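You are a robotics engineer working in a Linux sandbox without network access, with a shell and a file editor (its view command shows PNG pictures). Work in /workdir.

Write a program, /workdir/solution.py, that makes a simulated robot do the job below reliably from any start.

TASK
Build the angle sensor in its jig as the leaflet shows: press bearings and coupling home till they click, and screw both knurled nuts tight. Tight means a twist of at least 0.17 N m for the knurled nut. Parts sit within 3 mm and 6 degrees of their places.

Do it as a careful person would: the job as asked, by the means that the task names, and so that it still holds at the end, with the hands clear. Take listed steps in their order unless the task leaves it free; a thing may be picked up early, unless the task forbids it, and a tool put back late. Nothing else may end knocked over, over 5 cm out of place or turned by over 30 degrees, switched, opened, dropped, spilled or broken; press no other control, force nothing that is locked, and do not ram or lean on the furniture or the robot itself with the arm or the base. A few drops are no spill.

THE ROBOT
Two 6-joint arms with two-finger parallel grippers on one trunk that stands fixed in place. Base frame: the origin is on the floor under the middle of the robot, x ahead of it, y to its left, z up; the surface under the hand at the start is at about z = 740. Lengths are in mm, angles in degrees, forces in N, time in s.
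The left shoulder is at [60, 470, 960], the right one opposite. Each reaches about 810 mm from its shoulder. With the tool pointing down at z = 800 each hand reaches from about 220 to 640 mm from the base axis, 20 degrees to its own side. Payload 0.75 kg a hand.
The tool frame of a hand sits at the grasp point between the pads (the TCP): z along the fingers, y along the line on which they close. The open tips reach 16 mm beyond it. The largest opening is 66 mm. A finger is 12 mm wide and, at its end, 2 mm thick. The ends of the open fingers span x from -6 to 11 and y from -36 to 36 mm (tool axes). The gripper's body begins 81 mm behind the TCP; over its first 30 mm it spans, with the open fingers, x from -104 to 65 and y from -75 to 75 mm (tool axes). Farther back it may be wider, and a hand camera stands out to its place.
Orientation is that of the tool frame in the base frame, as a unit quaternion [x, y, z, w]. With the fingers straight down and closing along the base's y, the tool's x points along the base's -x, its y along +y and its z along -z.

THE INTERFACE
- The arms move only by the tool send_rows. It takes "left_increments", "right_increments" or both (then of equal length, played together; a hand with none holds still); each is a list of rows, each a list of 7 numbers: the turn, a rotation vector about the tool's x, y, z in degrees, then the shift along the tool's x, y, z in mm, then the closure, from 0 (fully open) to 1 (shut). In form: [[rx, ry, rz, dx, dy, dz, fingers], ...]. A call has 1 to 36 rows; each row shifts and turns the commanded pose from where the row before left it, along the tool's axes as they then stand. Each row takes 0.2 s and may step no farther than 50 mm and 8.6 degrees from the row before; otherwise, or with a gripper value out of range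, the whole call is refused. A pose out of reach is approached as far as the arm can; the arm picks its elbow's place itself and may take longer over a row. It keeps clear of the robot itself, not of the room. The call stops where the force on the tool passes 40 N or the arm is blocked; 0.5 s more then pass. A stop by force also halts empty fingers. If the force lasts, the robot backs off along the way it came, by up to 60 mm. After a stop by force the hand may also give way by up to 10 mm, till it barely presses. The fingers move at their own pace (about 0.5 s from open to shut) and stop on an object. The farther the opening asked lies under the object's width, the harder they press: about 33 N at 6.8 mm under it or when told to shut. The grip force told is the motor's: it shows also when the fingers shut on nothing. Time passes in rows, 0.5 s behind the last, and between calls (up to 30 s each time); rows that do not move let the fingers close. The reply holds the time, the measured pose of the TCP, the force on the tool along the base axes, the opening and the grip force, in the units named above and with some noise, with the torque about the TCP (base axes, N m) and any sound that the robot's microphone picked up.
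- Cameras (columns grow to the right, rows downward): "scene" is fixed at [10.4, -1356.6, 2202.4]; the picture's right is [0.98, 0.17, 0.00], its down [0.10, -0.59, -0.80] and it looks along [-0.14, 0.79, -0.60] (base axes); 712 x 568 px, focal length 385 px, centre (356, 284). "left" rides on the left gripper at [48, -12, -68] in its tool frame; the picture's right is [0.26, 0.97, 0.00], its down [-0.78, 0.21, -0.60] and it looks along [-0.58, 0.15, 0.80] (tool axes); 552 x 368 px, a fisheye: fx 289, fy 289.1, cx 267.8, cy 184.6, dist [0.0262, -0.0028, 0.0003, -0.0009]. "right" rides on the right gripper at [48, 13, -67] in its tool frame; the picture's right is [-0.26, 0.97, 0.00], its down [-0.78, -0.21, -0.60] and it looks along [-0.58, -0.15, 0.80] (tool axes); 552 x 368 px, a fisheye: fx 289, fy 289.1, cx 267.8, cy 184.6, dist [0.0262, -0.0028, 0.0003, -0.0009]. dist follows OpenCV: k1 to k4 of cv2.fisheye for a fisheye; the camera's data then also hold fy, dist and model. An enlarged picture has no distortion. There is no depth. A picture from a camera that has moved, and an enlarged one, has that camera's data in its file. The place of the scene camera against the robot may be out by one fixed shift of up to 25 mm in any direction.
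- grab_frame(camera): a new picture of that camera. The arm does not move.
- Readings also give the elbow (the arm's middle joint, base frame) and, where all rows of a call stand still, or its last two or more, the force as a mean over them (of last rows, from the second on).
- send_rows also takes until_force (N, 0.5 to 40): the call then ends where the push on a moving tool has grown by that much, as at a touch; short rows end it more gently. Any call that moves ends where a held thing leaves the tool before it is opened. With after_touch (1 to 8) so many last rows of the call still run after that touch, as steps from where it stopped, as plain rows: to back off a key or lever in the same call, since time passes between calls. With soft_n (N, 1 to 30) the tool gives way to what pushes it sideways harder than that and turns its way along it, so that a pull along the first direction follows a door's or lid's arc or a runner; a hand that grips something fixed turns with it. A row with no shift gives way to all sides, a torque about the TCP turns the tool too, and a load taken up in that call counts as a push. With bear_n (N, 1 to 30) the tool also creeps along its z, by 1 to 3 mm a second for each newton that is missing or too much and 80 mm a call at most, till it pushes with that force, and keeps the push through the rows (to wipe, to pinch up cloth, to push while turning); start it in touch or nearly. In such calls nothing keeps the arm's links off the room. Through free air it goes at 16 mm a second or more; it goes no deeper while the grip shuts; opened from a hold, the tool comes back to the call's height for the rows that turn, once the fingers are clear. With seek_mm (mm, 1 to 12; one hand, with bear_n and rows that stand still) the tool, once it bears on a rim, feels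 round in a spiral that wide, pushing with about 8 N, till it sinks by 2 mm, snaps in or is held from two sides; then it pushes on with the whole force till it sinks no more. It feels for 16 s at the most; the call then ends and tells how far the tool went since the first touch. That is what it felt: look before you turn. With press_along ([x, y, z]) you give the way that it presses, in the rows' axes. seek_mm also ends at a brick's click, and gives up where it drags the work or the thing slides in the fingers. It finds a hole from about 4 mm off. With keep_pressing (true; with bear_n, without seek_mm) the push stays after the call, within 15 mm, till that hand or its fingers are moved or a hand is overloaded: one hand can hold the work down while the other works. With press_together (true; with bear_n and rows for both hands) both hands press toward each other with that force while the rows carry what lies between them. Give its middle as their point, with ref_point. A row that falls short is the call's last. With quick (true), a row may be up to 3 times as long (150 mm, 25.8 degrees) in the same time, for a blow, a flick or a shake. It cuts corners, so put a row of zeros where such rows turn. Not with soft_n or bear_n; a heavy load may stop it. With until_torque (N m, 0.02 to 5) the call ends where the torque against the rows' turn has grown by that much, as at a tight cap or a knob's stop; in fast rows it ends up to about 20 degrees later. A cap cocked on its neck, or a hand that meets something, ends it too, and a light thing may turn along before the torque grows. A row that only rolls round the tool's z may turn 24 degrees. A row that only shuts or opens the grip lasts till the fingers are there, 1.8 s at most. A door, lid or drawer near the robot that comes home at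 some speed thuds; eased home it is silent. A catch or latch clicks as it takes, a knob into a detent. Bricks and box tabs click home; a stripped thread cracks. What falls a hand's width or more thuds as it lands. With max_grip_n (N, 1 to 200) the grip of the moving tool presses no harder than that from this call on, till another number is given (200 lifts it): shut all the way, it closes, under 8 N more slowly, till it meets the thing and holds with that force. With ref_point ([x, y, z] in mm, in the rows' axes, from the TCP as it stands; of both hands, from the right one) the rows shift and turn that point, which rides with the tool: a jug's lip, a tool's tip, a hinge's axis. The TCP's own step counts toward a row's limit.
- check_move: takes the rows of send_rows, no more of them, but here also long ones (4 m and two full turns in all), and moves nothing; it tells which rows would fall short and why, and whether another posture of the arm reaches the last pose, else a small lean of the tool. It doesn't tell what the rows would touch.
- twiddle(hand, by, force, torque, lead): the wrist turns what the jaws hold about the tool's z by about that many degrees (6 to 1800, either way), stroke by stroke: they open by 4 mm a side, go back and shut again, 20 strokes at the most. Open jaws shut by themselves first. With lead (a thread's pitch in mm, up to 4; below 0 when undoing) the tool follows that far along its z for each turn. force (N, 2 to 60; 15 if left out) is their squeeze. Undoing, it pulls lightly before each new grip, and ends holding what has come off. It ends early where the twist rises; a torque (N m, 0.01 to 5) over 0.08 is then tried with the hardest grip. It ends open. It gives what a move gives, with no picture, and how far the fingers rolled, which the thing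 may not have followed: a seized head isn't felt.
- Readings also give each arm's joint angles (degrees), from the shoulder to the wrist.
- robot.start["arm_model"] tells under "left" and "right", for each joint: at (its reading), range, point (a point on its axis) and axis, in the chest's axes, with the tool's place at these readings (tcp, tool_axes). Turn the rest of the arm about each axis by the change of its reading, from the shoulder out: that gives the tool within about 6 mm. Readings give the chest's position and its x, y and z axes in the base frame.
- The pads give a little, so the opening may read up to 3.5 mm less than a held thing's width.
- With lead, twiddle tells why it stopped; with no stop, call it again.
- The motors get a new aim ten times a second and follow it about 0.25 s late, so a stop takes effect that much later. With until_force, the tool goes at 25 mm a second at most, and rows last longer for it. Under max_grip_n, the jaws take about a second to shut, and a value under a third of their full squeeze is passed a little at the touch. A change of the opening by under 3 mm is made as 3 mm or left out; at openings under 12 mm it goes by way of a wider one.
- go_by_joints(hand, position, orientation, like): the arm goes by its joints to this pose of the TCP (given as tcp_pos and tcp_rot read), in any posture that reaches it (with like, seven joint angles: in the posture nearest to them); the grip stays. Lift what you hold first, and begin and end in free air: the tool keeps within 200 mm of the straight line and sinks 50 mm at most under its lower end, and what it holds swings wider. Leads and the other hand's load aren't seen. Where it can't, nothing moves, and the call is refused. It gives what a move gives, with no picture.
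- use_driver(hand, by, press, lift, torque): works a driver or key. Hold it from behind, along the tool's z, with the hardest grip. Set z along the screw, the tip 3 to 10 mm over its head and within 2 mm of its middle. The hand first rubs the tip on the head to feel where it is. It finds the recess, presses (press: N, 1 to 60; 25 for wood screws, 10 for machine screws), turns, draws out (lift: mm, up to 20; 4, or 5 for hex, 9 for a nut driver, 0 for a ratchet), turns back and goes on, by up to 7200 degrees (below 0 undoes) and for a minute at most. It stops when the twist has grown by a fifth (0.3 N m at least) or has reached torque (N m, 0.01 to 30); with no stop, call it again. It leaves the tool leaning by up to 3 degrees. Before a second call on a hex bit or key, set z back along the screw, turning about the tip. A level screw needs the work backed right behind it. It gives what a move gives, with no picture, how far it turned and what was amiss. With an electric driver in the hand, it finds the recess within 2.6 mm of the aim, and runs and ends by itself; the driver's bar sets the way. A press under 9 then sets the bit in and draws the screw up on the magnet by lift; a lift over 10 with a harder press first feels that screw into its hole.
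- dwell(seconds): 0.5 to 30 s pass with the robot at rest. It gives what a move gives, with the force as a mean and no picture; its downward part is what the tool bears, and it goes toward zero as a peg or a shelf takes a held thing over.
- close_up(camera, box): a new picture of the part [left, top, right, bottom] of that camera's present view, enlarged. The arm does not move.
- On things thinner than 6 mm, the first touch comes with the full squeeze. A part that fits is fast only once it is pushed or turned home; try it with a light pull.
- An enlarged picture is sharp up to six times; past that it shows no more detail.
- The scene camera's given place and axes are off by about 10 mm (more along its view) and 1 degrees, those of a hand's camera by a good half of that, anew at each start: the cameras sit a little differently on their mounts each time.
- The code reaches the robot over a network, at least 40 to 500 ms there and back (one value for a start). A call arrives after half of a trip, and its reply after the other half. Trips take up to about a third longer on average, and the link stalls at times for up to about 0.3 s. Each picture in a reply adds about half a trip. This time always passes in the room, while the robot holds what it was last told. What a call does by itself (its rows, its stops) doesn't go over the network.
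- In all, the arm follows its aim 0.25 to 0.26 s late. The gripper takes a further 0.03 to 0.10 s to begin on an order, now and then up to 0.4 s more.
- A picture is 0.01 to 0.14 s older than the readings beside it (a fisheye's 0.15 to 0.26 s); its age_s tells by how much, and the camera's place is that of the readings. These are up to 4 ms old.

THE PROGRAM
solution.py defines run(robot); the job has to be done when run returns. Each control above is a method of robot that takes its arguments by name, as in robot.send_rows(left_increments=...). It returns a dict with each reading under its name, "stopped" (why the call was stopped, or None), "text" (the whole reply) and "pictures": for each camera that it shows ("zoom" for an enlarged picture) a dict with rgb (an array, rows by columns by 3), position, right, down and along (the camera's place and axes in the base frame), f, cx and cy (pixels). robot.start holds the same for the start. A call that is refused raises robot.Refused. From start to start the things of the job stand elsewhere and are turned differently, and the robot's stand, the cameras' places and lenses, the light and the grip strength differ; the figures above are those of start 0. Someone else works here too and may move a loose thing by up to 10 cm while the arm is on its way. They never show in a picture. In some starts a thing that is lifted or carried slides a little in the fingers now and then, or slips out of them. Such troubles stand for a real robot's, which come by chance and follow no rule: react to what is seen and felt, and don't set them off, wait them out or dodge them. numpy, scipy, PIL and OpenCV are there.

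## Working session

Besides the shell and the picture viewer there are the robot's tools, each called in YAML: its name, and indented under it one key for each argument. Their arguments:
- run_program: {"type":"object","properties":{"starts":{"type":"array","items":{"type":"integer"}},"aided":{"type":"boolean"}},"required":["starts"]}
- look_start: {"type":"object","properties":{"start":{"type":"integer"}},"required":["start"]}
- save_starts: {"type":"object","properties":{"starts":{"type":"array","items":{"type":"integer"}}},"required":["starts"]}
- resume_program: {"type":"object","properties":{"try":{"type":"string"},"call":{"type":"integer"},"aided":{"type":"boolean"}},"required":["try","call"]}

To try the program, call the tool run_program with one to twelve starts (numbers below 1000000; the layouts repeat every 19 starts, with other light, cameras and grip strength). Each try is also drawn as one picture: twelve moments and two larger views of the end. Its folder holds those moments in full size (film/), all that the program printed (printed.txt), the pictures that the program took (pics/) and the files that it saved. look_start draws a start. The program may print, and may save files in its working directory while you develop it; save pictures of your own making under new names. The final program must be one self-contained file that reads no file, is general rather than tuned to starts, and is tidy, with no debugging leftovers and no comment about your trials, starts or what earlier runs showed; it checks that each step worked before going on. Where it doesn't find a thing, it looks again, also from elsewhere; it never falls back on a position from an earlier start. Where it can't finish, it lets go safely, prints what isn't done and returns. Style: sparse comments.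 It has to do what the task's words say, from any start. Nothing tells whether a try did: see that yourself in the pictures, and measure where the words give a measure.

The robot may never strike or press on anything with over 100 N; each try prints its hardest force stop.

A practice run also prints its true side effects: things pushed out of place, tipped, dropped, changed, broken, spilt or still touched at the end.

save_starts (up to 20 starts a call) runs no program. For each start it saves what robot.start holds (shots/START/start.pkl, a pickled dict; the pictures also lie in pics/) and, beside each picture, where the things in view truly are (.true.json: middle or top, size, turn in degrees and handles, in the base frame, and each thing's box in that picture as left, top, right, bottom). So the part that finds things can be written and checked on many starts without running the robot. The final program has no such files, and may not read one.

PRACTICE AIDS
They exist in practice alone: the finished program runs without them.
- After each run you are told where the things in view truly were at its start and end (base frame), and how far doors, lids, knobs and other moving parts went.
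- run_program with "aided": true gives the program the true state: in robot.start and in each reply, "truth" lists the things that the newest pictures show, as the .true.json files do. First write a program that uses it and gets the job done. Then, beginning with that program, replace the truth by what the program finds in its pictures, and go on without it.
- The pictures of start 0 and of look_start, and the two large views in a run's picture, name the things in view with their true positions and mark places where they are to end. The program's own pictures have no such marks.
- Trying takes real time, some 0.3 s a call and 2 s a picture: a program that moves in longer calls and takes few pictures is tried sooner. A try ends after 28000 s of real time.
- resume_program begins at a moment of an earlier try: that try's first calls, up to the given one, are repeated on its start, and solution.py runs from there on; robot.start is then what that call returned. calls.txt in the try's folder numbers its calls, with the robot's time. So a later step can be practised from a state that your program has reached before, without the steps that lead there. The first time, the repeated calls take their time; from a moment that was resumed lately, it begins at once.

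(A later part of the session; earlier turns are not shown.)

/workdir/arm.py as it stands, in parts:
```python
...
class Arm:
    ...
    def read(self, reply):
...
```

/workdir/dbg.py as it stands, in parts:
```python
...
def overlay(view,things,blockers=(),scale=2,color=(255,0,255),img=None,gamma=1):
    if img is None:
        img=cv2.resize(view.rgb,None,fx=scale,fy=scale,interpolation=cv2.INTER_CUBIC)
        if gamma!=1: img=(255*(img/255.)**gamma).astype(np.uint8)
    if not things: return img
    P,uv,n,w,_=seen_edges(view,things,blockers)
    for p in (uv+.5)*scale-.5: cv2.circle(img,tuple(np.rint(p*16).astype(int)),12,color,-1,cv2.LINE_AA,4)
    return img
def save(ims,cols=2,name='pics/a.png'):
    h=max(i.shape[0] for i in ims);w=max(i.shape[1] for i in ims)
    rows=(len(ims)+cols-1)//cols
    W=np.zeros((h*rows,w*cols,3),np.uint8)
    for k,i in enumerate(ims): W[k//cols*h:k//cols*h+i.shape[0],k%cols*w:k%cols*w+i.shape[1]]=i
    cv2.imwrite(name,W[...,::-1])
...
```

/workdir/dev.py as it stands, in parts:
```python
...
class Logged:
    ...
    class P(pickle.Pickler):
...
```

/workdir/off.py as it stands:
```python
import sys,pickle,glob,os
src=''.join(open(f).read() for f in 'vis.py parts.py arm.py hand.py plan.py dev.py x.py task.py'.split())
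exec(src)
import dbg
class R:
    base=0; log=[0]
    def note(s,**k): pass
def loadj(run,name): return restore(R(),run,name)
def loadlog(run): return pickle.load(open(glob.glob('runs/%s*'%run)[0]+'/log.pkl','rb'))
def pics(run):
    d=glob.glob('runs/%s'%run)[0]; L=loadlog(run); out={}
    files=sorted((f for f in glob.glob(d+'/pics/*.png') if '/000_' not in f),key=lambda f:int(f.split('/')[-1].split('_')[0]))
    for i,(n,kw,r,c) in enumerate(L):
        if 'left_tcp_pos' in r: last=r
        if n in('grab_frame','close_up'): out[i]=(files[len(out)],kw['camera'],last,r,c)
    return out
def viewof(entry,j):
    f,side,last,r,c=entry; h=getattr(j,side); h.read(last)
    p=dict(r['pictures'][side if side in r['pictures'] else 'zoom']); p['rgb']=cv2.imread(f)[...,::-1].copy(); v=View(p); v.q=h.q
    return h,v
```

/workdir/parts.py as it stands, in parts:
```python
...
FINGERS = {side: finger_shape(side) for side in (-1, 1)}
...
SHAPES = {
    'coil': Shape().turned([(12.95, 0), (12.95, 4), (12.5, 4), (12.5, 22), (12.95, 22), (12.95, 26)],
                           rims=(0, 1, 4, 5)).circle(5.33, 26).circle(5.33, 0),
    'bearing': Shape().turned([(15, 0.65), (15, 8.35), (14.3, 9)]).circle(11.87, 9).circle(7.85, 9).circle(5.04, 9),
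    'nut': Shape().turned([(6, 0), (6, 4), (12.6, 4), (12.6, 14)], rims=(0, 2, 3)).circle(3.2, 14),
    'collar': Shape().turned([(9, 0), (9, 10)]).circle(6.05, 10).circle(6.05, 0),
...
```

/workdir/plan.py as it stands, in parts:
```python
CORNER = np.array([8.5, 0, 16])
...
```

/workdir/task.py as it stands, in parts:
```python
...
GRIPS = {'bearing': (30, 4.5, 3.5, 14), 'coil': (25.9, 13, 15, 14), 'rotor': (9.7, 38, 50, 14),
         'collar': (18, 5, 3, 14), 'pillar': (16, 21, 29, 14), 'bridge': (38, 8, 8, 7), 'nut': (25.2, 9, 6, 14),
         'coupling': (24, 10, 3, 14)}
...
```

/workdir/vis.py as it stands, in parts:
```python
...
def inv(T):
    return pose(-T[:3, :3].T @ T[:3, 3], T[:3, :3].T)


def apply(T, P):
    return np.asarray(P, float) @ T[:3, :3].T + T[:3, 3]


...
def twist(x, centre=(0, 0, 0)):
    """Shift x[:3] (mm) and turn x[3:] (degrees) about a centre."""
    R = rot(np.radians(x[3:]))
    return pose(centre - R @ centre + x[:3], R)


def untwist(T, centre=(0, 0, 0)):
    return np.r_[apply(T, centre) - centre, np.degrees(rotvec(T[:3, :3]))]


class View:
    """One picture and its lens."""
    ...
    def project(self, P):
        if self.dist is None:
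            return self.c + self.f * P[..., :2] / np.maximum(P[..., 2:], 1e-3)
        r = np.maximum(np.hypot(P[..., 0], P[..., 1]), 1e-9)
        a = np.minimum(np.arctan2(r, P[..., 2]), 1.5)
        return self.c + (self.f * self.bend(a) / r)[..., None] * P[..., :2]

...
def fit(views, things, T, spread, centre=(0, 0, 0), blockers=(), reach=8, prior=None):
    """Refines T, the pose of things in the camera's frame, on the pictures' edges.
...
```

View /workdir/pics/a.png

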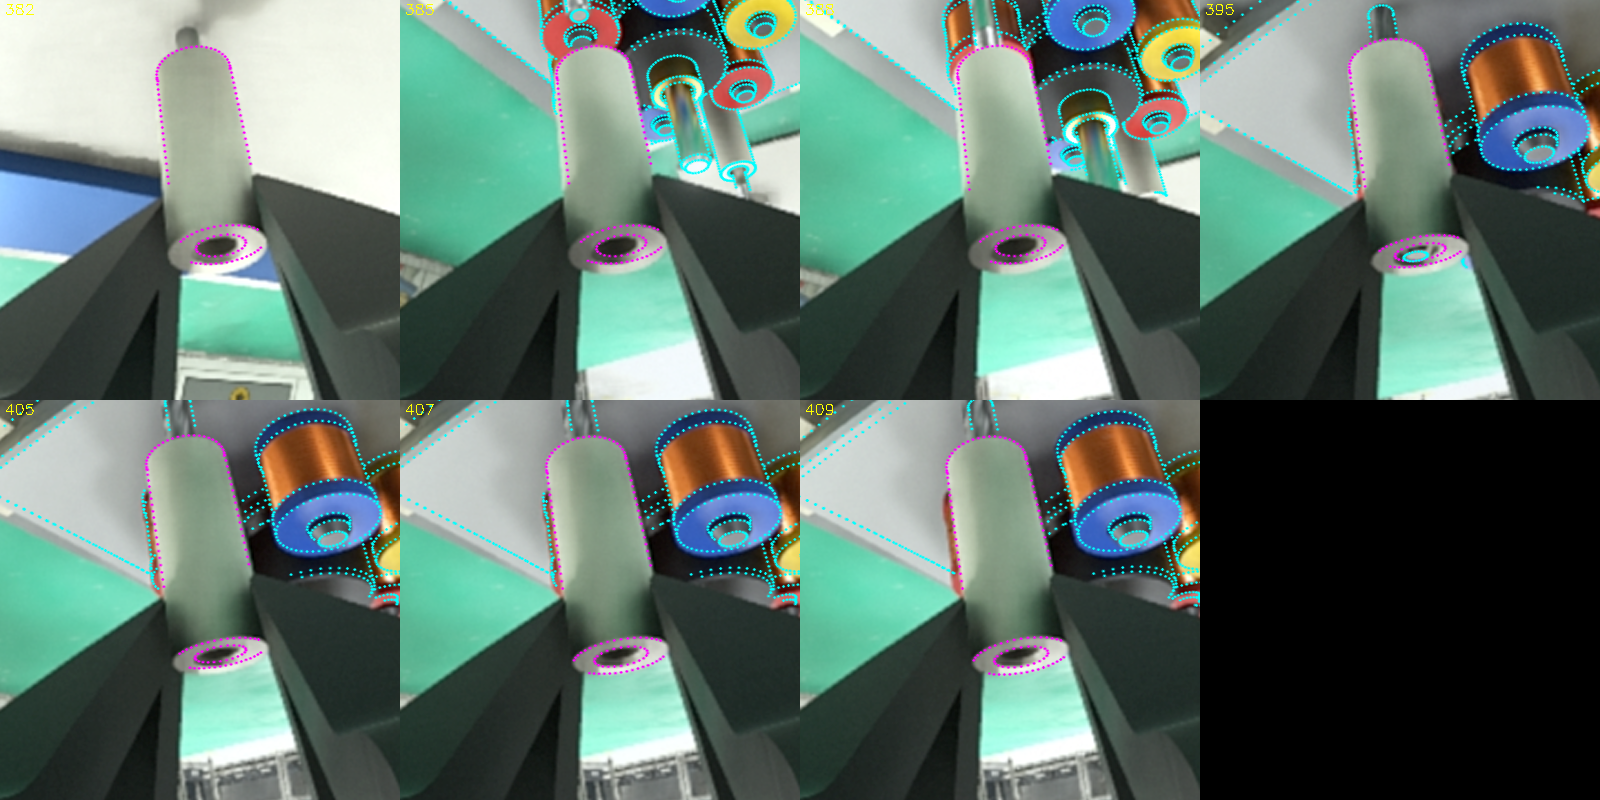

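```bash
cd /workdir && awk '/SABOTAGE pillar 3/{f=1} f' runs/043_start26/out.txt | grep -v 'see share\|option' | cut -c1-190 | head -32; echo ...; grep -n -B14 -A12 'stopped in row 14' runs/043_start26/out.txt | grep -v 'see share\|option' | cut -c1-190
```

```text
SABOTAGE pillar 3 [ 536.41 -352.33  893.71]
Once more, since sabotage
TROUBLE [('pillar', 'missing')] 639.1 [ 547.58 -318.96  892.94] 0.0 [('white pillar', [515.0, -302.0, 767.0], 0, -73.0), ('white pillar', [531.0, -354.0, 767.0], 0, -71.0)]
CHECKPOINT t385 call 385
  sight kit tray share 0.78 odd 2.8 [-0.83  0.2  -0.13  0.07  0.14 -0.07] [0.13 0.1  0.18 0.08 0.09 0.06]
  sight plate share 0.56 odd 0.0 [ 0.01  0.01  0.05  0.01  0.01 -0.01] [0.48 0.34 0.36 0.12 0.13 0.16]
found pillar 0.5299024451293386 (array([ 540.58, -349.37,  745.54]), array([0.  , 0.01, 1.  ])) 388
  sight kit tray share 0.73 odd 0.8 [-0.23 -0.17  0.04 -0.05 -0.   -0.  ] [0.11 0.09 0.15 0.07 0.07 0.06]
  sight plate share 0.60 odd 0.5 [ 0.34 -0.06  0.06  0.01 -0.01 -0.01] [0.35 0.33 0.36 0.12 0.13 0.16]
found pillar 0.5788964753253598 (array([ 540.26, -349.29,  745.37]), array([0.02, 0.  , 1.  ])) 391
plan pillar 5.07 [ 540.26 -349.29  745.37] [ 0.31  0.63 -0.71]
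  sight kit tray share 0.65 odd 0.5 [-0.14  0.08  0.29  0.07  0.   -0.  ] [0.14 0.15 0.12 0.08 0.07 0.08]
  sight kit tray share 0.65 odd 1.5 [-0.26 -0.02  0.01  0.01  0.   -0.07] [0.11 0.11 0.08 0.07 0.06 0.08]
  down t 668.3 miss [ 0.81  0.25 -0.39  0.05 -0.13 -0.08] F [ 4.  -0.8 -2.6] gap 30.0 0.2  []
  shut t 669.8 miss [ 0.61  0.25 -0.29  0.01 -0.16  0.01] F [ 0.45 -0.26 -0.11] gap 14.8 32.9  []
  load share 0.65 [-2.36 -1.61 -0.53 -3.26  5.5   0.  ] [0.49 0.37 0.11 0.75 0.87 2.  ]
  seat merit 3.74
  load share 0.70 [-0.24 -0.2  -0.11 -0.21  1.31 -0.01] [0.45 0.34 0.1  0.75 0.87 2.  ]
  sight plate share 0.61 odd 2.5 [ 0.51 -0.41  0.24  0.04 -0.1   0.11] [0.24 0.12 0.18 0.11 0.12 0.15]
  load share 0.70 [ 0.08 -0.   -0.04 -0.44  0.08  0.01] [0.46 0.35 0.1  0.8  0.9  2.  ]
  sight plate share 0.68 odd 4.8 [-0.02 -0.35  0.37 -0.01 -0.02  0.01] [0.18 0.09 0.12 0.09 0.11 0.13]
  hover [ 0.11 -0.04 63.91] 692.4
  lower to 55.3 extra 0.0 [ 0.11 -0.14 56.53] F [-2.6 -2.2  2.8]
  lower to 0.0 extra 0.0 [ 4.48  2.58 11.23] F [1.  0.  4.7]
  load share 0.66 [-1.6  -2.24  0.59 -2.33  0.93 -0.03] [0.82 0.58 0.17 1.37 1.88 2.  ]
  sight plate share 0.25 odd 17.5 [-0.07 -0.6   1.25 -0.15  0.04 -0.13] [0.21 0.09 0.11 0.1  0.12 0.13]
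  load share 0.65 [-0.11 -0.1   0.05  0.1  -0.22 -0.  ] [0.82 0.58 0.22 1.42 1.95 2.  ]
  sight plate share 0.26 odd 20.2 [-0.79 -1.02  1.44 -0.15  0.1  -0.58] [0.25 0.1  0.13 0.1  0.13 0.19]
  load share 0.69 [ 0.05  0.03  0.11  0.37 -0.56 -0.  ] [0.78 0.55 0.2  1.32 1.79 2.  ]
  sight plate share 0.25 odd 23.6 [-0.86 -0.96  1.56 -0.09  0.08 -0.73] [0.26 0.1  0.13 0.11 0.13 0.2 ]
Once more, since the plate does not look as it should
TROUBLE [('pillar', 'held')] 705.8 [538.22  65.69 821.69] 14.8 [('white pillar', [515.0, -302.0, 767.0], 0, -73.0), ('white pillar', [537.0, 63.0, 799.0], 3, -89.0)]
...
788-CHECKPOINT t582 call 582
789-  seat merit 4.17
790-  load share 0.52 [-0.28  0.74 -1.3   0.34  1.13  0.08] [0.95 0.72 0.16 1.01 1.04 1.97]
791-  sight plate share 0.66 odd 0.6 [ 0.36 -0.    0.22  0.01  0.05 -0.07] [0.24 0.11 0.17 0.1  0.12 0.21]
792-  load share 0.52 [-0.02 -0.07 -0.02 -0.2  -0.06  0.01] [0.78 0.61 0.18 1.06 1.07 1.97]
793-  sight plate share 0.65 odd 2.2 [-0.45  0.01 -0.05  0.04  0.1  -0.04] [0.18 0.08 0.12 0.08 0.11 0.15]
794-  hover [-0.21 -0.34 63.83] 913.1
795-  lower to 55.3 extra 0.0 [ 0.6   0.41 57.38] F [0.1 2.1 1.7]
796-  lower to 55.3 extra 2.0 [ 0.44  0.31 56.12] F [-1.9 -1.6  3.5]
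797-  lower to 0.0 extra 0.0 [13.99 10.51 56.42] F [-4.3 -6.  21.1]
798-  load share 0.60 [-6.99 -7.66  4.61 -1.87 -2.36  0.43] [0.85 0.68 0.18 1.47 1.9  2.9 ]
799-  sight plate share 0.64 odd 7.8 [ 0.19  0.38 -0.06  0.06  0.04 -0.04] [0.15 0.07 0.1  0.07 0.1  0.12]
800-  hover [ 0.66 -1.38 60.69] 931.9
801-  lower to 52.4 extra 0.0 [ 0.03  0.3  53.82] F [-0.4 -0.9  2.1]
802:Once more, since stopped in row 14 (right hand): the force on the tool passed its limit at 40 N (the readings are from after the stop); the commanded pose is now the measured one
803-TROUBLE [('pillar', 'held')] 945.1 [521.15  47.08 873.41] 14.0 [('white pillar', [515.0, -302.0, 767.0], 0, -73.0), ('white pillar', [522.0, 42.0, 854.0], 6, -77.0)]
804-CHECKPOINT t606 call 606
805-  seat merit 2.56
806-  load share 0.65 [ 0.02  0.13  0.35 -0.14  0.11 -0.01] [0.71 0.52 0.31 1.54 1.99 2.  ]
807-  sight plate share 0.65 odd 2.2 [ 0.05 -0.33  0.08 -0.04  0.04  0.1 ] [0.17 0.08 0.12 0.08 0.1  0.12]
808-  load share 0.65 [ 0.06  0.05 -0.02  0.02 -0.07 -0.  ] [0.71 0.53 0.3  1.55 2.   2.  ]
809-  sight plate share 0.65 odd 2.4 [-0.28  0.07 -0.06 -0.    0.1   0.09] [0.16 0.07 0.1  0.08 0.1  0.12]
810-  hover [-0.02 -0.43 63.13] 951.2
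811-  lower to 55.3 extra 0.0 [ 0.47 -0.08 55.19] F [-0.8  0.6  1.1]
812-  lower to 0.0 extra 0.0 [0.04 0.81 1.52] F [-3.3 -4.1  2.1]
813-  lower to 0.0 extra 1.5 [0.61 0.56 0.31] F [ 0.4 -1.8  5.1]
814-  sight plate share 0.64 odd 5.0 [ 0.61  0.9  -0.07 -0.02  0.01  0.17] [0.18 0.08 0.1  0.07 0.09 0.18]
```

```bash
cd /workdir && awk '/SABOTAGE pillar 8 . 592/{f=1} f' runs/043_start27/out.txt | grep -v 'see share' | cut -c1-190 | head -48
```

```text
SABOTAGE pillar 8 [ 592.1  -199.92  894.95]
Once more, since sabotage
TROUBLE [('pillar', 'missing')] 747.0 [ 575.63 -136.67  892.67] 0.0 [('white pillar', [583.0, -227.0, 767.0], 0, -97.0)]
CHECKPOINT t415 call 415
  sight kit tray share 0.71 odd 2.7 [-0.7  -0.3  -0.3  -0.05  0.08 -0.06] [0.11 0.1  0.16 0.08 0.08 0.06]
  sight plate share 0.51 odd 0.7 [ 0.13 -0.11 -0.38 -0.05 -0.01  0.02] [0.5  0.34 0.41 0.11 0.12 0.2 ]
  option 14 share 0.47 like 1.00 False [ 597.26 -229.93  745.97] [-0.   -0.01  1.  ]
  option 25 share 0.35 like 1.00 False [ 591.6  -238.75  753.75] [ 0.53  0.85 -0.01]
found pillar 0.4744590718693314 (array([ 597.26, -229.93,  745.97]), array([-0.  , -0.01,  1.  ])) 418
  sight kit tray share 0.71 odd 1.4 [-0.13  0.11 -0.26  0.06 -0.04 -0.08] [0.11 0.1  0.15 0.08 0.07 0.06]
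  sight plate share 0.50 odd 1.6 [ 0.54  0.03  0.25  0.03  0.   -0.04] [0.23 0.31 0.33 0.1  0.11 0.18]
  option 14 share 0.44 like 0.98 False [ 597.49 -230.81  745.73] [-0.01  0.    1.  ]
  option 24 share 0.45 like 1.00 False [ 490.64 -206.52  754.07] [ 1.   -0.06  0.04]
  option 26 share 0.57 like 1.00 False [ 477.19 -100.68  755.86] [ 1. -0. -0.]
  option 27 share 0.57 like 1.00 False [ 477.19 -101.25  756.42] [ 1.    0.01 -0.01]
  option 29 share 0.31 like 1.00 False [ 478.79 -418.22  753.64] [ 1.   -0.04  0.01]
found pillar 0.5719108975289602 (array([ 477.19, -101.25,  756.42]), array([ 1.  ,  0.01, -0.01])) 421
plan pillar 9.20 [ 519.19 -100.86  755.86] [ 0.76  0.12 -0.64]
  sight plate share 0.60 odd 1.8 [ 0.45 -0.06 -0.39  0.03  0.04 -0.06] [0.12 0.13 0.13 0.11 0.12 0.09]
  sight plate share 0.62 odd 1.0 [ 0.2  -0.04 -0.05  0.07  0.07  0.01] [0.1  0.11 0.1  0.09 0.1  0.08]
Once more, since stopped in row 3 (right hand): the force on the tool passed its limit at 43 N (the readings are from after the stop); the commanded pose is now the measured one
TROUBLE [('pillar', 'loose')] 784.3 [ 456.61 -104.99  833.84] 37.8 [('white pillar', [583.0, -227.0, 767.0], 0, -97.0), ('white pillar', [540.0, 64.0, 781.0], 0, 122.0)]
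CHECKPOINT t433 call 433
plan pillar 9.07 [517.61 -99.19 755.13] [ 0.72  0.22 -0.65]
  sight plate share 0.59 odd 1.7 [ 0.13  0.35  0.29  0.08 -0.    0.05] [0.12 0.14 0.12 0.09 0.1  0.08]
  sight plate share 0.57 odd 1.6 [-0.26  0.14 -0.29 -0.02  0.07  0.02] [0.1  0.14 0.09 0.09 0.09 0.08]
  down t 795.6 miss [-0.36  0.17  0.13  0.19 -0.    0.17] F [-2.2 -2.4  1.8] gap 31.0 0.0  []
  shut t 797.2 miss [-0.29 -2.38 -1.51  0.18  0.13 -0.58] F [-6.44 -5.93  5.53] gap 12.4 32.2  []
  load share 0.56 [-17.26   5.98  -7.33   4.21  10.91  -0.07] [0.93 0.52 1.33 1.46 2.74 2.98]
  seat merit 9.19
Once more, since a part has slipped out of the fingers
TROUBLE [('pillar', 'missing')] 810.5 [537.18 -74.06 896.13] 0.0 [('white pillar', [583.0, -227.0, 767.0], 0, -97.0), ('white pillar', [540.0, 64.0, 781.0], 0, 122.0)]
CHECKPOINT t448 call 448
  sight kit tray share 0.62 odd 0.7 [-0.33 -0.3  -0.2   0.   -0.01 -0.09] [0.2  0.16 0.26 0.1  0.09 0.08]
  sight plate share 0.57 odd 4.0 [ 0.85  0.07  0.33  0.07 -0.08 -0.13] [0.19 0.15 0.25 0.09 0.1  0.1 ]
  option 0 share 0.41 like 1.00 True [518.45 -96.66 754.55] [-0.99  0.02 -0.15]
  option 14 share 0.42 like 1.00 False [ 597.07 -232.32  746.26] [0.   0.01 1.  ]
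  option 16 share 0.42 like 1.00 False [ 596.61 -232.03  746.39] [ 0.01 -0.    1.  ]
  option 26 share 0.46 like 1.00 False [475.35 -98.13 756.09] [ 0.99 -0.07  0.15]
  option 29 share 0.38 like 1.00 False [ 495.7  -235.37  753.98] [ 0.08  0.99 -0.09]
found pillar 0.462853655186569 (array([518.45, -96.66, 754.55]), array([-0.99,  0.02, -0.15])) 451
  sight kit tray share 0.61 odd 1.1 [-0.08 -0.04 -0.37  0.01  0.04  0.03] [0.18 0.17 0.23 0.09 0.08 0.07]
  sight plate share 0.56 odd 0.3 [ 0.07  0.06 -0.18 -0.03  0.   -0.01] [0.2  0.16 0.23 0.09 0.1  0.09]
  option 0 share 0.37 like 1.00 True [517.93 -97.07 754.4 ] [-0.99  0.03 -0.16]
  option 25 share 0.42 like 1.00 False [ 495.52 -236.54  754.01] [ 0.08  0.99 -0.06]
  option 29 share 0.42 like 1.00 False [ 495.39 -236.54  754.24] [ 0.09  0.99 -0.07]
found pillar 0.4208799539918252 (array([517.93, -97.07, 754.4 ]), array([-0.99,  0.03, -0.16])) 454
plan pillar -1.83 [517.93 -97.07 754.4 ] [ 0.76 -0.02 -0.66]
```

```bash
cd /workdir && cat slips.py; ls runs | sed 's/_start.*//' | uniq -c | tail -12; python3 slips.py 36 37 38 39 43 2>&1 | cut -c1-200 | tail -50
```

```text
import pickle,glob,sys,numpy as np
for d in sorted(sum([glob.glob('runs/%s_*'%a) for a in sys.argv[1:]],[])):
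    try: L=pickle.load(open(d+'/log.pkl','rb'))
    except Exception: continue
    for i,(n,kw,r,_) in enumerate(L):
        if r.get('stopped') and 'left the tool' in r['stopped']:
            h='left' if 'left hand' in r['stopped'] else 'right'
            k=i-1
            while h+'_tcp_pos' not in L[k][2]: k-=1
            p=np.array(L[k][2][h+'_tcp_pos']); T=L[k][2].get('truth',[])
            if not T: continue
            t=min(T,key=lambda t:np.linalg.norm(t['centre']-p))
            g=k
            while g>0 and L[g][2].get(h+'_gripper_force',99)>10: g-=1
            while 'clock' not in L[g+1][2]: g+=1
            after=[[(x['centre'],x['tilt']) for x in L[m][2].get('truth',[]) if x['name']==t['name'] and x['centre'] not in [y['centre'] for y in T]] for m in (i,min(i+3,len(L)-1))]
            print(d[5:],i,t['name'],t['centre'],'held for %.1f'%(r['clock']-L[g+1][2]['clock']),r['stopped'][:18],'/',len(kw[h+'_increments']),'tcp',p,'->',r[h+'_tcp_pos'],'gap',r[h+'_grip_width'],after)
      1 032
      1 033
      1 034
      1 035
      1 036
      4 037
     12 038
      1 039
      1 040
      1 041
      1 042
     12 043
```

```bash
cd /workdir && for f in runs/038_*/out.txt runs/043_*/out.txt; do awk -v f=$f '/== MOUNT/{k=$3} /lower to/{ if (k=="pillar" && $3=="0.0") {printf "%s ", $0; print ""} }' $f | sed 's/.*\[\(.*\)\] F.*/\1/' | awk '{printf "%s ", $3}'; echo $f; done
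```

```text
4.15 -0.02 0.22 runs/038_start10/out.txt
-0.49 0.45 runs/038_start11/out.txt
1.74 -0.06 0.56 runs/038_start12/out.txt
0.34 1.67 -0.03 runs/038_start13/out.txt
0.61 0.33 runs/038_start14/out.txt
0.21 -0.11 runs/038_start15/out.txt
-0.53 0.58 runs/038_start16/out.txt
0.34 1.42 0.81 runs/038_start17/out.txt
2.34 -0.3 0.27 runs/038_start6/out.txt
runs/038_start7/out.txt
0.44 0.99 runs/038_start8/out.txt
0.17 0.73 runs/038_start9/out.txt
runs/043_start18/out.txt
-0.18 2.42 1.84 0.14 runs/043_start19/out.txt
2.1 -0.18 -0.14 runs/043_start20/out.txt
0.5 -0.15 runs/043_start21/out.txt
0.87 1.96 -0.09 runs/043_start22/out.txt
0.4 0.01 runs/043_start23/out.txt
runs/043_start24/out.txt
runs/043_start25/out.txt
11.23 9.67 24.64 17.68 18.3 21.78 24.54 21.77 56.42 1.52 0.31 3.35 2.32 -0.12 runs/043_start26/out.txt
1.88 -0.33 runs/043_start27/out.txt
31.26 0.5 10.89 runs/043_start28/out.txt
0.25 0.29 runs/043_start29/out.txt
```

```bash
cd /workdir && python3 slips.py 0{20..43} 2>&1 | cut -c1-230 | tail -30
```

```text
032_start1 22 knurled nut [540.0, -64.0, 817.0] held for 4.7 stopped in row 19  / 31 tcp [536.8 -62.5 832.2] -> [536.4, -52.0, 847.5] gap 0.0 [[], []]
036_start1 122 knurled nut [540.0, -64.0, 817.0] held for 2.6 stopped in row 8 ( / 8 tcp [535.4 -57.8 837.4] -> [534.9, -53.4, 847.4] gap 0.0 [[], []]
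036_start1 143 knurled nut [540.0, -64.0, 817.0] held for 0.0 stopped in row 6 ( / 8 tcp [539.1 -63.2 839.4] -> [537.0, -61.7, 840.2] gap 0.0 [[], []]
037_start4 352 bearing bridge [631.0, -320.0, 766.0] held for 6.7 stopped in row 7 ( / 17 tcp [ 627.1 -315.9  787.2] -> [627.7, -259.2, 887.6] gap 0.0 [[([629.0, -320.0, 752.0], 0)], [([629.0, -320.0, 752.0], 0)]]
038_start10 73 red coil [411.0, 262.0, 773.0] held for 5.4 stopped in row 8 ( / 36 tcp [418.4 265.2 797.7] -> [426.3, 251.6, 890.9] gap 0.0 [[([415.0, 286.0, 759.0], 90)], [([415.0, 286.0, 759.0], 90)]]
038_start11 260 sensor rotor [648.0, -213.0, 797.0] held for 4.4 stopped in row 5 ( / 24 tcp [ 643.6 -214.7  827.4] -> [643.5, -214.9, 902.9] gap 0.0 [[([647.0, -213.0, 784.0], 0)], [([647.0, -213.0, 784.0], 0)]]
038_start11 429 ball bearing [641.0, 267.0, 751.0] held for 2.3 stopped in row 5 ( / 5 tcp [638.2 272.6 768.9] -> [638.5, 272.4, 782.7] gap 0.0 [[([640.0, 267.0, 750.0], 0)], [([640.0, 267.0, 750.0], 0)]]
038_start12 312 sensor rotor [629.0, -210.0, 795.0] held for 5.4 stopped in row 7 ( / 23 tcp [ 627.8 -218.2  824.3] -> [616.8, -187.9, 908.4] gap 0.0 [[([629.0, -209.0, 784.0], 0)], [([629.0, -209.0, 784.0], 0)]]
038_start7 42 ball bearing [642.0, 371.0, 765.0] held for 9.5 stopped in row 23  / 23 tcp [640.  371.1 780.3] -> [539.3, 2.3, 804.6] gap 0.0 [[([540.0, 0.0, 766.0], 0)], [([540.0, 0.0, 766.0], 0)]]
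038_start8 818 shaft coupling [536.0, -1.0, 838.0] held for 16.3 stopped in row 16  / 29 tcp [536.   -7.2 846.6] -> [486.6, -159.0, 894.1] gap 0.0 [[([500.0, -169.0, 837.0], 5)], [([500.0, -169.0, 837.0], 5)]]
038_start9 295 sensor rotor [470.0, -33.0, 782.0] held for 23.0 stopped in row 3 ( / 7 tcp [474.7 -34.3 807.7] -> [448.3, -78.7, 799.6] gap 0.0 [[([435.0, -42.0, 772.0], 30)], [([435.0, -42.0, 772.0], 30)]]
043_start24 60 ball bearing [668.0, 348.0, 763.0] held for 7.1 stopped in row 12  / 22 tcp [667.  345.2 778.4] -> [635.1, 171.8, 880.2] gap 0.0 [[([660.0, 238.0, 761.0], 90)], [([660.0, 238.0, 761.0], 90)]]
043_start26 1027 knurled nut [541.0, -63.0, 817.0] held for 0.0 stopped in row 6 ( / 19 tcp [539.1 -68.5 833.4] -> [534.9, -63.2, 832.6] gap 0.0 [[], [([540.0, -64.0, 817.0], 180), ([540.0, 64.0, 817.0], 0)]]
```

```bash
cd /workdir && cat > ev3.py <<'E'
exec(open('off.py').read())
import time
S={**SHAPES,**FINGERS}
def loadviews(run):
    out=[]
    for i,(f,side,last,r,c) in pics(run).items():
        d=c.get('draw',[])
        if d and len(d[0][0])==1 and len(d[0][1])==2 and d[0][0][0][0] in GRIPS and last[side+'_gripper_force']>10:
            kind,T=d[0][0][0]; bl=[(S[a],B) for a,B in d[0][1]]; C=bl[0][1].copy(); C[:3,3]=(bl[0][1][:3,3]+bl[1][1][:3,3])/2
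            out.append((i,f,r['pictures'][side],kind,T,bl,C))
    return out
def getview(f,p):
    p=dict(p); p['rgb']=cv2.imread(f)[...,::-1].copy(); return View(p)
if __name__=='__main__':
  for run in sys.argv[1:]:
    res=[]
    for i,f,p,kind,T,bl,C in loadviews(run):
        v=getview(f,p); th=[(SHAPES[kind],np.eye(4))]; centre=apply(inv(T)@C,CORNER); t=time.time()
        s0=fit([v],th,T,[.01]*6,centre,bl,3)[1]
        best=(T,s0)
        for dx,dz,a in [(0,0,0),(3,0,0),(-3,0,0),(0,3,0),(0,-3,0),(0,0,5),(0,0,-5),(0,6,0),(0,-6,0),(0,0,10),(0,0,-10)]:
            G=C@twist(np.array([dx,0,dz,0,a,0.]),CORNER)@inv(C)@T
            U,s,_=fit([v],th,G,[1.5,1.5,1.5,4,4,3],centre,bl,8)
            if s>best[1]: best=(U,s)
        d=untwist(inv(T)@best[0]); res.append((i,kind,s0,best[1],best[0]))
        if best[1]>s0+.03: print(run,i,kind,'%.2f %.2f'%(s0,best[1]),d,'%.1f'%(time.time()-t),flush=True)
    pickle.dump(res,open('/tmp/ev3_%s.pkl'%run,'wb')); print(run,len(res))
E
(timeout 560 python3 ev3.py 043_start28 043_start19 043_start20 043_start21 043_start27 043_start18 > /tmp/a1 2>&1 &) ; timeout 560 python3 ev3.py 043_start26 043_start22 043_start23 043_start29 038_start10 > /tmp/a2 2>&1; cat /tmp/a1 /tmp/a2
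```

```text
043_start28 385 pillar 0.53 0.61 [-2.72 -2.14  4.2   3.15 -3.82 -0.02] 0.0
043_start28 395 pillar 0.58 0.71 [-1.76 -1.15  2.55  2.33 -3.44  0.1 ] 0.0
043_start28 405 pillar 0.55 0.69 [-1.24 -0.82  1.9   2.02 -3.09  0.07] 0.0
043_start28 76
043_start19 293 rotor 0.58 0.63 [ 0.54  0.42 -0.41  0.41 -0.31 -0.01] 0.1
043_start19 53
043_start20 394 pillar 0.63 0.68 [ 1.03 -0.11 -1.86  1.1   8.17 -0.19] 0.0
043_start20 50
043_start21 405 collar 0.59 0.64 [-0.19 -0.46  0.45  0.86 -0.42 -0.04] 0.0
043_start21 501 pillar 0.63 0.68 [ 2.75 -0.99  0.88 -3.27 -8.77 -0.49] 0.0
043_start21 38
043_start27 340 collar 0.51 0.55 [-1.22  1.01 -1.31  6.19 12.47 -0.09] 0.0
043_start27 383 pillar 0.57 0.60 [ 2.09 -0.97  0.73 -2.52 -5.47 -0.06] 0.0
043_start27 387 pillar 0.58 0.63 [-1.49  0.23 -2.03 -4.17 -7.33 -0.16] 0.0
043_start27 390 pillar 0.59 0.63 [-1.6   0.36 -2.1  -3.26 -7.84 -0.05] 0.0
043_start27 35
043_start18 22
043_start26 382 pillar 0.61 0.66 [ 1.07  1.18 -1.66 -4.33  5.59 -0.02] 0.1
043_start26 421 pillar 0.65 0.69 [-0.2  -0.15  0.27  1.37 -2.06  0.03] 0.0
043_start26 425 pillar 0.69 0.72 [-0.06 -0.04  0.15  0.93 -1.37  0.02] 0.0
043_start26 429 pillar 0.59 0.66 [ 3.29  2.03 -2.   -1.61  0.36 -0.01] 0.0
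043_start26 432 pillar 0.61 0.65 [ 0.41  0.27 -0.51 -2.12  2.64 -0.03] 0.0
043_start26 460 pillar 0.51 0.64 [  5.18   3.49   2.85   7.01 -10.74   0.54] 0.0
043_start26 463 pillar 0.54 0.58 [ 4.99  3.49 -0.02  0.79  0.11 -0.39] 0.0
043_start26 471 pillar 0.62 0.70 [ 0.14  0.07  0.57  3.02 -4.56  0.32] 0.0
043_start26 473 pillar 0.64 0.70 [ 0.3   0.22  0.42  2.56 -3.57  0.28] 0.0
043_start26 475 pillar 0.63 0.70 [-0.07 -0.05  0.34  1.82 -2.58  0.06] 0.0
043_start26 479 pillar 0.53 0.66 [ 3.83  2.61 -2.1  -0.3  -0.08 -0.1 ] 0.0
043_start26 482 pillar 0.62 0.66 [ 0.39  0.32 -0.5  -1.62  2.68 -0.13] 0.0
043_start26 504 pillar 0.61 0.64 [ 0.82  0.66 -0.83 -2.11  3.81 -0.32] 0.0
043_start26 507 pillar 0.60 0.65 [-4.65 -3.18  3.19 -1.    1.41  0.29] 0.1
043_start26 524 pillar 0.58 0.63 [ 1.01  0.78 -0.95 -2.31  4.03 -0.4 ] 0.0
043_start26 527 pillar 0.57 0.64 [-5.26 -3.53  3.53 -0.89  1.48  0.36] 0.0
043_start26 546 pillar 0.56 0.61 [ 1.43  1.04 -1.12 -2.26  4.37 -0.55] 0.0
043_start26 549 pillar 0.54 0.61 [-5.17 -3.52  3.84 -0.75  1.11  0.41] 0.0
043_start26 571 pillar 0.52 0.62 [-5.45 -3.54  3.86 -0.13 -0.13  0.57] 0.0
043_start26 585 pillar 0.50 0.61 [  3.77   2.63   2.99   7.5  -10.91   0.4 ] 0.0
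043_start26 588 pillar 0.52 0.59 [  3.91   2.7    2.98   7.5  -10.92   0.36] 0.0
043_start26 935 nut 0.38 0.48 [ 3.32  0.79  3.26 -1.04 -2.82  0.14] 0.0
043_start26 98
043_start22 56
043_start23 343 pillar 0.53 0.59 [ 0.04 -0.   -0.97  3.42  5.21 -0.41] 0.0
043_start23 59
043_start29 348 collar 0.51 0.55 [-0.46  0.18 -0.69  3.62  3.95 -0.2 ] 0.0
043_start29 356 collar 0.54 0.61 [-2.98  1.84  3.79 -1.96 -4.79  0.42] 0.0
043_start29 61
038_start10 60
```

```bash
cd /workdir && cat > ev4.py <<'E'
exec(open('ev3.py').read().split("if __name__")[0])
import collections
tab=collections.defaultdict(list)
for run in sorted(glob.glob('runs/038_*')+glob.glob('runs/043_*')):
    run=run[5:]; P=pics(run)
    for i,f,p,kind,T,bl,C in loadviews(run):
        d=P[i][4]['draw']; tr=P[i][3].get('truth') or P[i][2].get('truth')
        pl=[x for x in d[1:] if x[0][0][0]=='plate']
        if not pl or not tr: continue
        U=inv(pl[0][0][0][1])@T; est=np.degrees(np.arccos(min(1,abs(U[2,2]))))
        tcp=np.array(P[i][2][P[i][1]+'_tcp_pos']); c=[t for t in tr if kind in t['name'].split()[-1]]
        if not c: continue
        t=min(c,key=lambda t:np.linalg.norm(t['centre']-tcp)); tt=min(t['tilt'],180-t['tilt'])
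        if est<1.2: tab[kind].append(tt)
        if kind=='pillar' and abs(tt-est)>1.8: print(run,i,'est %.1f true %d z %.1f'%(est,tt,U[2,3]), 'true z',t['centre'][2]-781)
for k,v in tab.items(): print(k,sorted(collections.Counter(v).items()))
E
python3 ev4.py
```

```text
043_start21 508 est 0.2 true 2 z 63.3 true z 63.0
043_start26 407 est 1.7 true 5 z 77.5 true z 79.0
043_start26 410 est 0.2 true 6 z 65.3 true z 66.0
043_start26 429 est 3.3 true 10 z 79.8 true z 79.0
043_start26 432 est 2.0 true 8 z 61.7 true z 63.0
043_start26 452 est 0.9 true 4 z 18.7 true z 21.0
043_start26 454 est 0.8 true 4 z 18.8 true z 21.0
043_start26 456 est 0.9 true 4 z 19.4 true z 21.0
043_start26 460 est 3.6 true 13 z 65.7 true z 69.0
043_start26 463 est 1.2 true 15 z 60.2 true z 64.0
043_start26 473 est 3.1 true 5 z 31.5 true z 33.0
043_start26 475 est 2.3 true 5 z 31.9 true z 33.0
043_start26 479 est 2.7 true 13 z 82.0 true z 81.0
043_start26 482 est 2.9 true 10 z 62.8 true z 64.0
043_start26 504 est 3.9 true 12 z 78.8 true z 80.0
043_start26 507 est 1.2 true 8 z 65.2 true z 67.0
043_start26 524 est 4.8 true 14 z 80.3 true z 82.0
043_start26 527 est 1.0 true 9 z 64.3 true z 67.0
043_start26 546 est 4.9 true 15 z 80.9 true z 83.0
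043_start26 549 est 1.0 true 10 z 63.2 true z 66.0
043_start26 568 est 5.0 true 16 z 77.6 true z 80.0
043_start26 571 est 1.3 true 11 z 63.9 true z 67.0
043_start26 585 est 1.1 true 16 z 78.9 true z 82.0
043_start26 588 est 0.6 true 17 z 63.8 true z 67.0
043_start26 594 est 2.9 true 6 z 67.2 true z 67.0
043_start26 609 est 0.5 true 3 z 74.7 true z 75.0
043_start26 612 est 0.2 true 3 z 63.1 true z 63.0
043_start26 654 est 0.6 true 4 z 62.6 true z 63.0
043_start28 385 est 0.6 true 5 z 79.5 true z 84.0
043_start28 388 est 0.4 true 6 z 62.8 true z 67.0
043_start28 395 est 4.5 true 1 z 15.2 true z 18.0
bearing [(0, 61), (1, 35), (2, 3), (3, 1)]
coil [(0, 137), (1, 117), (2, 4)]
rotor [(0, 12), (1, 25)]
collar [(0, 21), (1, 16), (2, 1), (9, 1), (10, 1), (13, 1)]
pillar [(0, 56), (1, 40), (2, 3), (3, 2), (4, 4), (5, 1), (6, 2), (8, 1), (9, 1), (10, 1), (15, 1), (16, 1), (17, 1)]
bridge [(0, 26), (1, 26)]
nut [(0, 22), (1, 33)]
coupling [(0, 77), (1, 40)]
```

```bash
cd /workdir && python3 - <<'E'
exec(open('ev3.py').read().split("if __name__")[0])
ims=[]
for run,ids in (('043_start26',(404,407,410,463,588,654)),('043_start29',(348,356,361)),('043_start21',(501,508)),('043_start20',(394,))):
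    for i,f,p,kind,T,bl,C in loadviews(run):
        if i in ids:
            v=getview(f,p); uv=v.project(apply(T,(0,0,25 if kind=='pillar' else 5))); s=3
            im=dbg.overlay(v,[(SHAPES[kind],T)],bl,s,(255,0,255),gamma=.8); X,Y=(uv*s).astype(int); im=np.pad(im,((220,220),(200,200),(0,0)))[Y:Y+440,X:X+400].copy(); cv2.putText(im,run[-2:]+':%d'%i,(4,14),0,.5,(255,255,0)); ims.append(im)
dbg.save(ims,4)
E
```

```text
(no output)
```

View /workdir/pics/a.png

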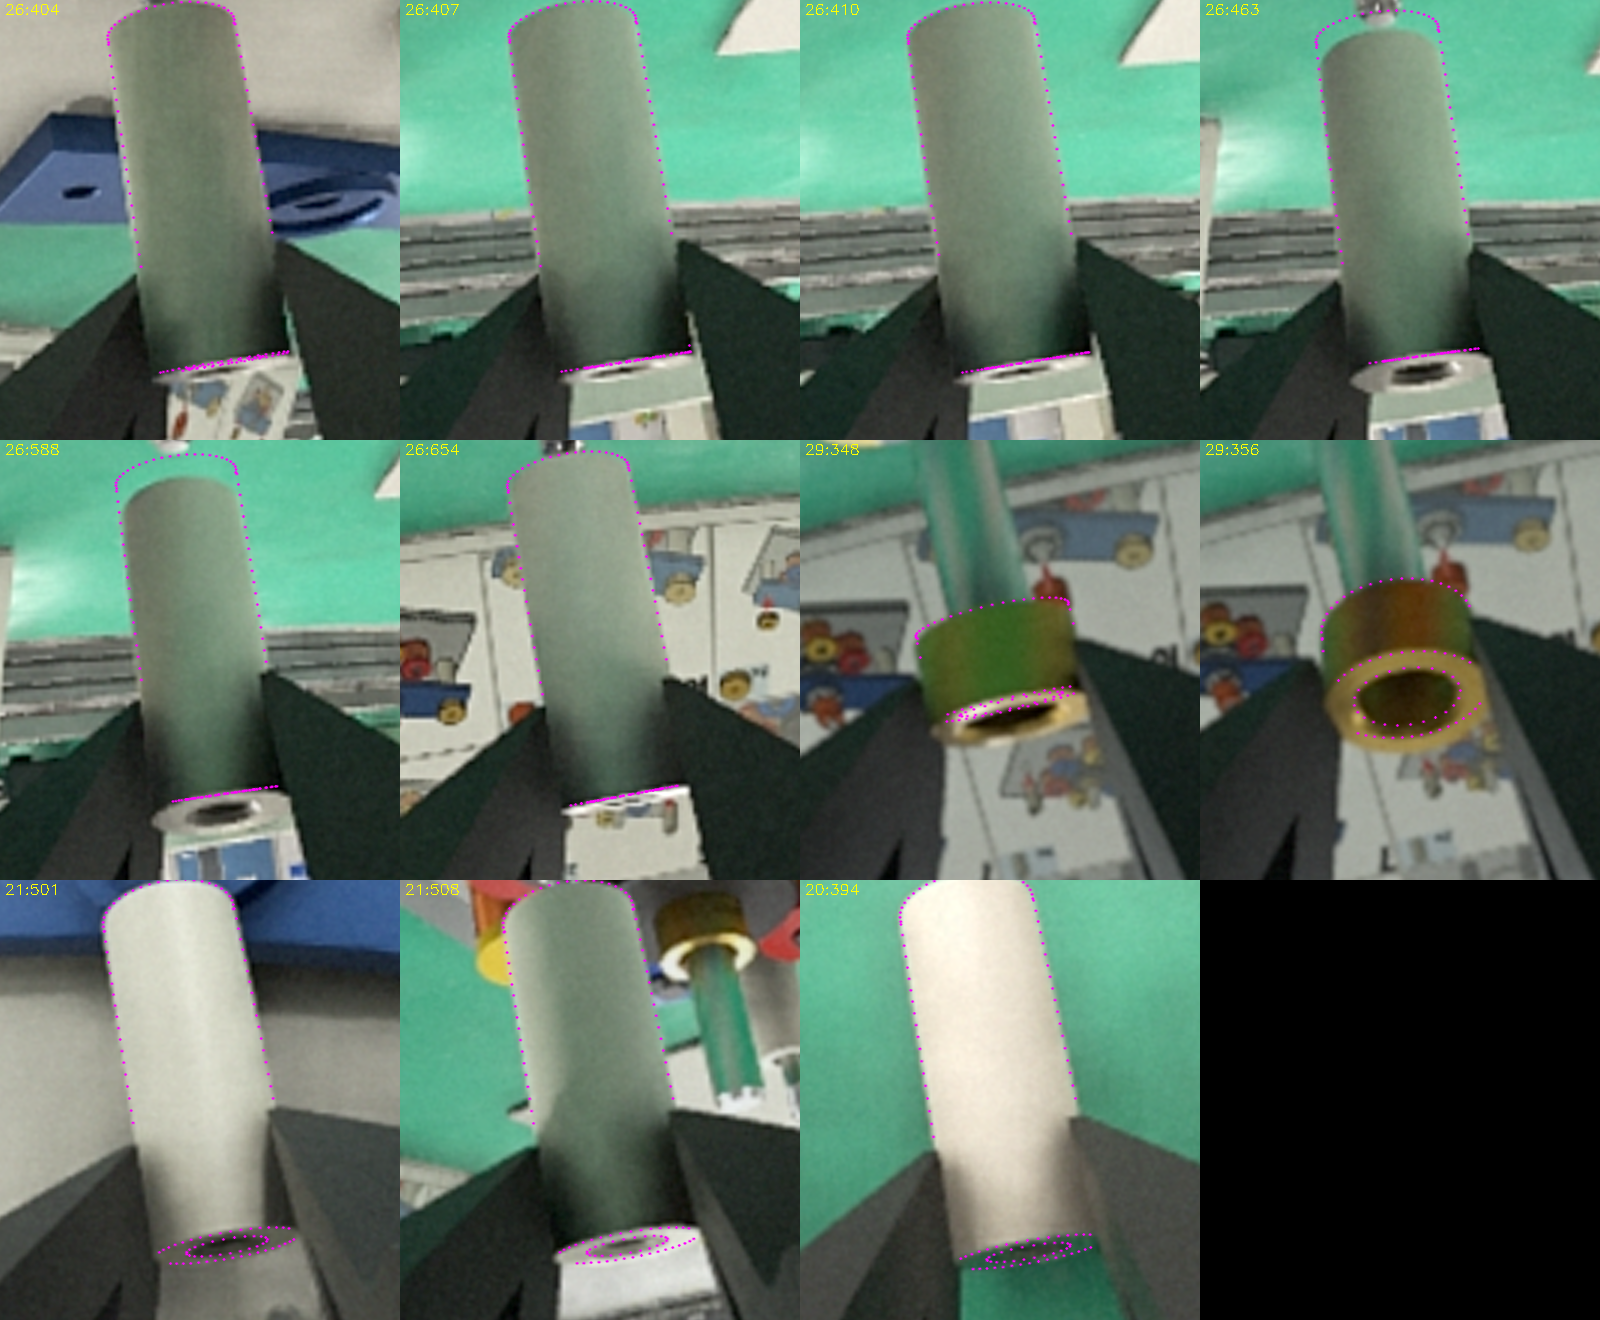

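```bash
cd /workdir && cat > mkset.py <<'E'
exec(open('ev3.py').read().split("if __name__")[0])
import re
eps=[]
for run in sorted(glob.glob('runs/037_*')+glob.glob('runs/038_*')+glob.glob('runs/043_*')):
    run=run[5:]; P=pics(run); ids=list(P); LV=loadviews(run)
    D=[np.array(m.split(),float) for m in re.findall(r'load share \S+ \[([^\]]*)\]',open('runs/%s/out.txt'%run).read())]
    allv=[i for i in ids if (d:=P[i][4].get('draw')) and len(d[0][0])==1 and len(d[0][1])==2 and d[0][0][0][0] in GRIPS]
    if len(allv)!=len(D): print(run,'mismatch',len(allv),len(D)); continue
    D=dict(zip(allv,D)); lv={x[0] for x in LV}
    for i,f,p,kind,T,bl,C in LV:
        if ids[ids.index(i)-1] not in lv: eps.append(dict(run=run,kind=kind,prior=inv(C)@T@inv(twist(D[i])),views=[]))
        d=P[i][4]['draw']; tr=P[i][3].get('truth') or P[i][2].get('truth') or []
        pl=[x for x in d[1:] if x[0][0][0]=='plate']; tcp=np.array(P[i][2][P[i][1]+'_tcp_pos']); c=[t for t in tr if kind in t['name'].split()[-1]]
        t=min(c,key=lambda t:np.linalg.norm(t['centre']-tcp)) if c else None
        eps[-1]['views'].append(dict(i=i,f=f,p=p,T=T,C=C,gap=P[i][2][P[i][1]+'_grip_width'],plate=pl[0][0][0][1] if pl else None,truth=t))
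pickle.dump(eps,open('/tmp/loadset.pkl','wb')); print(len(eps),sum(len(e['views']) for e in eps))
for e in eps:
    for k,v in enumerate(e['views']):
        prev=e['prior'] if k==0 else inv(v['C'])@e['views'][k-1]['T']; now=inv(v['C'])@v['T']
        d=untwist(now@inv(prev),CORNER)
        if (np.linalg.norm(d[:3])>2.5 or np.linalg.norm(d[3:])>3.5) and e['run']!='043_start26': print(e['run'],e['kind'],v['i'],k,d.round(1),v['truth'] and v['truth']['tilt'])
E
python3 mkset.py | cut -c1-120
```

```text
431 1447
037_start5 bridge 360 0 [-2.1  0.2  1.9  3.9 -0.5  4.1] 0
038_start10 nut 503 1 [ 0.2 -0.1  0.3  0.8 -6.2 -0.7] 0
038_start10 nut 528 0 [ 0.2  0.2  0.7  0.1 -3.8 -0.1] 180
038_start10 nut 531 1 [ 0.1 -0.   0.2  0.9 -8.2 -0.7] 180
038_start10 nut 556 0 [ 0.2  0.1  0.6  0.2 -4.4 -0.2] 180
038_start10 nut 574 0 [ 0.1  0.1  0.5 -0.  -3.9  0. ] 180
038_start10 nut 577 1 [ 0.  -0.   0.2  0.5 -7.7 -0.4] 180
038_start11 nut 497 1 [ 2.9  0.3  1.2 -0.1  2.1  0.1] 2
038_start12 coupling 782 3 [-0.9  0.  -0.3  0.1 -6.5 -0. ] 5
038_start14 coupling 717 4 [ -0.7  -0.    0.8  -0.5 -12.7   0.4] 11
038_start15 coupling 798 3 [ -2.1   0.   -0.4   0.6 -11.6  -0.5] 12
038_start16 coil 177 3 [ 0.2  0.1 -0.5 -0.3  4.2  0.3] 4
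038_start16 bridge 362 1 [ 1.8  0.   1.9 -0.1  2.6  0.2] 4
038_start16 coupling 746 4 [ -1.   -0.1   0.9   0.8 -12.6  -0.5] 11
038_start17 coupling 720 3 [ -1.    0.2   0.6  -0.3 -11.    0.2] 9
038_start17 coupling 725 5 [-0.1 -0.   0.6  0.2 -4.7 -0.1] 4
038_start17 coupling 729 6 [ -3.3   0.2   4.3  -3.  -32.4   0.5] 33
038_start6 coupling 689 3 [ -2.    0.1   1.3  -0.  -11.9  -0. ] 9
038_start8 coil 204 3 [ 0.3  0.  -0.7 -0.7  4.6  0.6] 6
038_start8 coupling 757 6 [-0.8  0.1 -0.2  0.2 -8.2 -0.1] 6
038_start8 coupling 811 1 [-0.8  0.   1.5 -0.1 -9.4  0.1] 7
038_start8 coupling 816 3 [-0.4 -0.1  0.7 -0.1 -6.1  0.1] 5
038_start9 rotor 285 0 [ -4.8   0.5 -10.3   0.9   7.6  -0.8] 21
038_start9 rotor 288 1 [ 2.5 -0.6 13.1  0.4 19.2  0.2] 5
038_start9 rotor 291 2 [  4.6   0.9  -2.5   5.4 -28.4  -5.1] 11
038_start9 coupling 767 3 [ -2.3  -0.1  -0.7  -0.4 -14.7   0.4] 15
038_start9 coupling 831 1 [ -1.   -0.1   1.6   0.5 -11.2  -0.3] 9
038_start9 coupling 893 4 [-0.8  0.  -0.3  0.3 -7.1 -0.2] 6
043_start19 rotor 293 1 [ 2.3  0.2  3.3  0.2 -2.3 -0.2] 3
043_start20 coil 235 3 [ 0.4 -0.  -0.4  0.6  4.7 -0.4] 5
043_start20 rotor 293 0 [ -0.2  -0.2   2.3  -0.1 -12.9   0.1] 77
043_start20 rotor 296 1 [-0.3  0.2  1.   0.2 -5.5 -0.2] 5
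043_start20 nut 555 0 [-0.7  0.2 -1.7  0.2 -7.7 -0.2] 180
043_start20 nut 582 0 [-12.3  -0.1 -12.2   0.8   0.6  -0.7] 180
043_start21 collar 405 1 [ 1.9 -0.2  4.5 -0.3  4.2  0.3] 4
043_start22 coil 124 4 [ 0.6 -0.  -1.   0.3  8.8 -0.3] 8
043_start22 nut 511 1 [ 1.8  0.1  0.9 -0.1  3.7  0.1] 4
043_start27 pillar 444 0 [ -1.4   0.3  15.    0.1 -11.7  -0.2] 0
043_start28 pillar 382 0 [-2.3 -0.2  6.7 -0.5  5.   0.3] 0
043_start28 pillar 395 3 [ 0.1 -0.2 -3.   0.5  4.9 -0.4] 1
043_start28 pillar 407 5 [ 1.3  0.4 -3.   0.3 -3.5 -0.3] 3
043_start28 pillar 413 7 [-0.4 -0.1  0.7  0.9 -3.4 -0.7] 1
043_start29 collar 328 0 [ 0.2  0.2  3.4 -0.2 12.2  0.2] 90
043_start29 collar 332 1 [-0.1 -0.7  0.6 -0.2 -3.5  0.7] 13
043_start29 collar 356 5 [  1.1  -0.2   2.8   0.1 -28.7  -0. ] 34
043_start29 collar 366 6 [ 1.6  0.4 -2.5  0.4 -6.9 -0.3] 6
```

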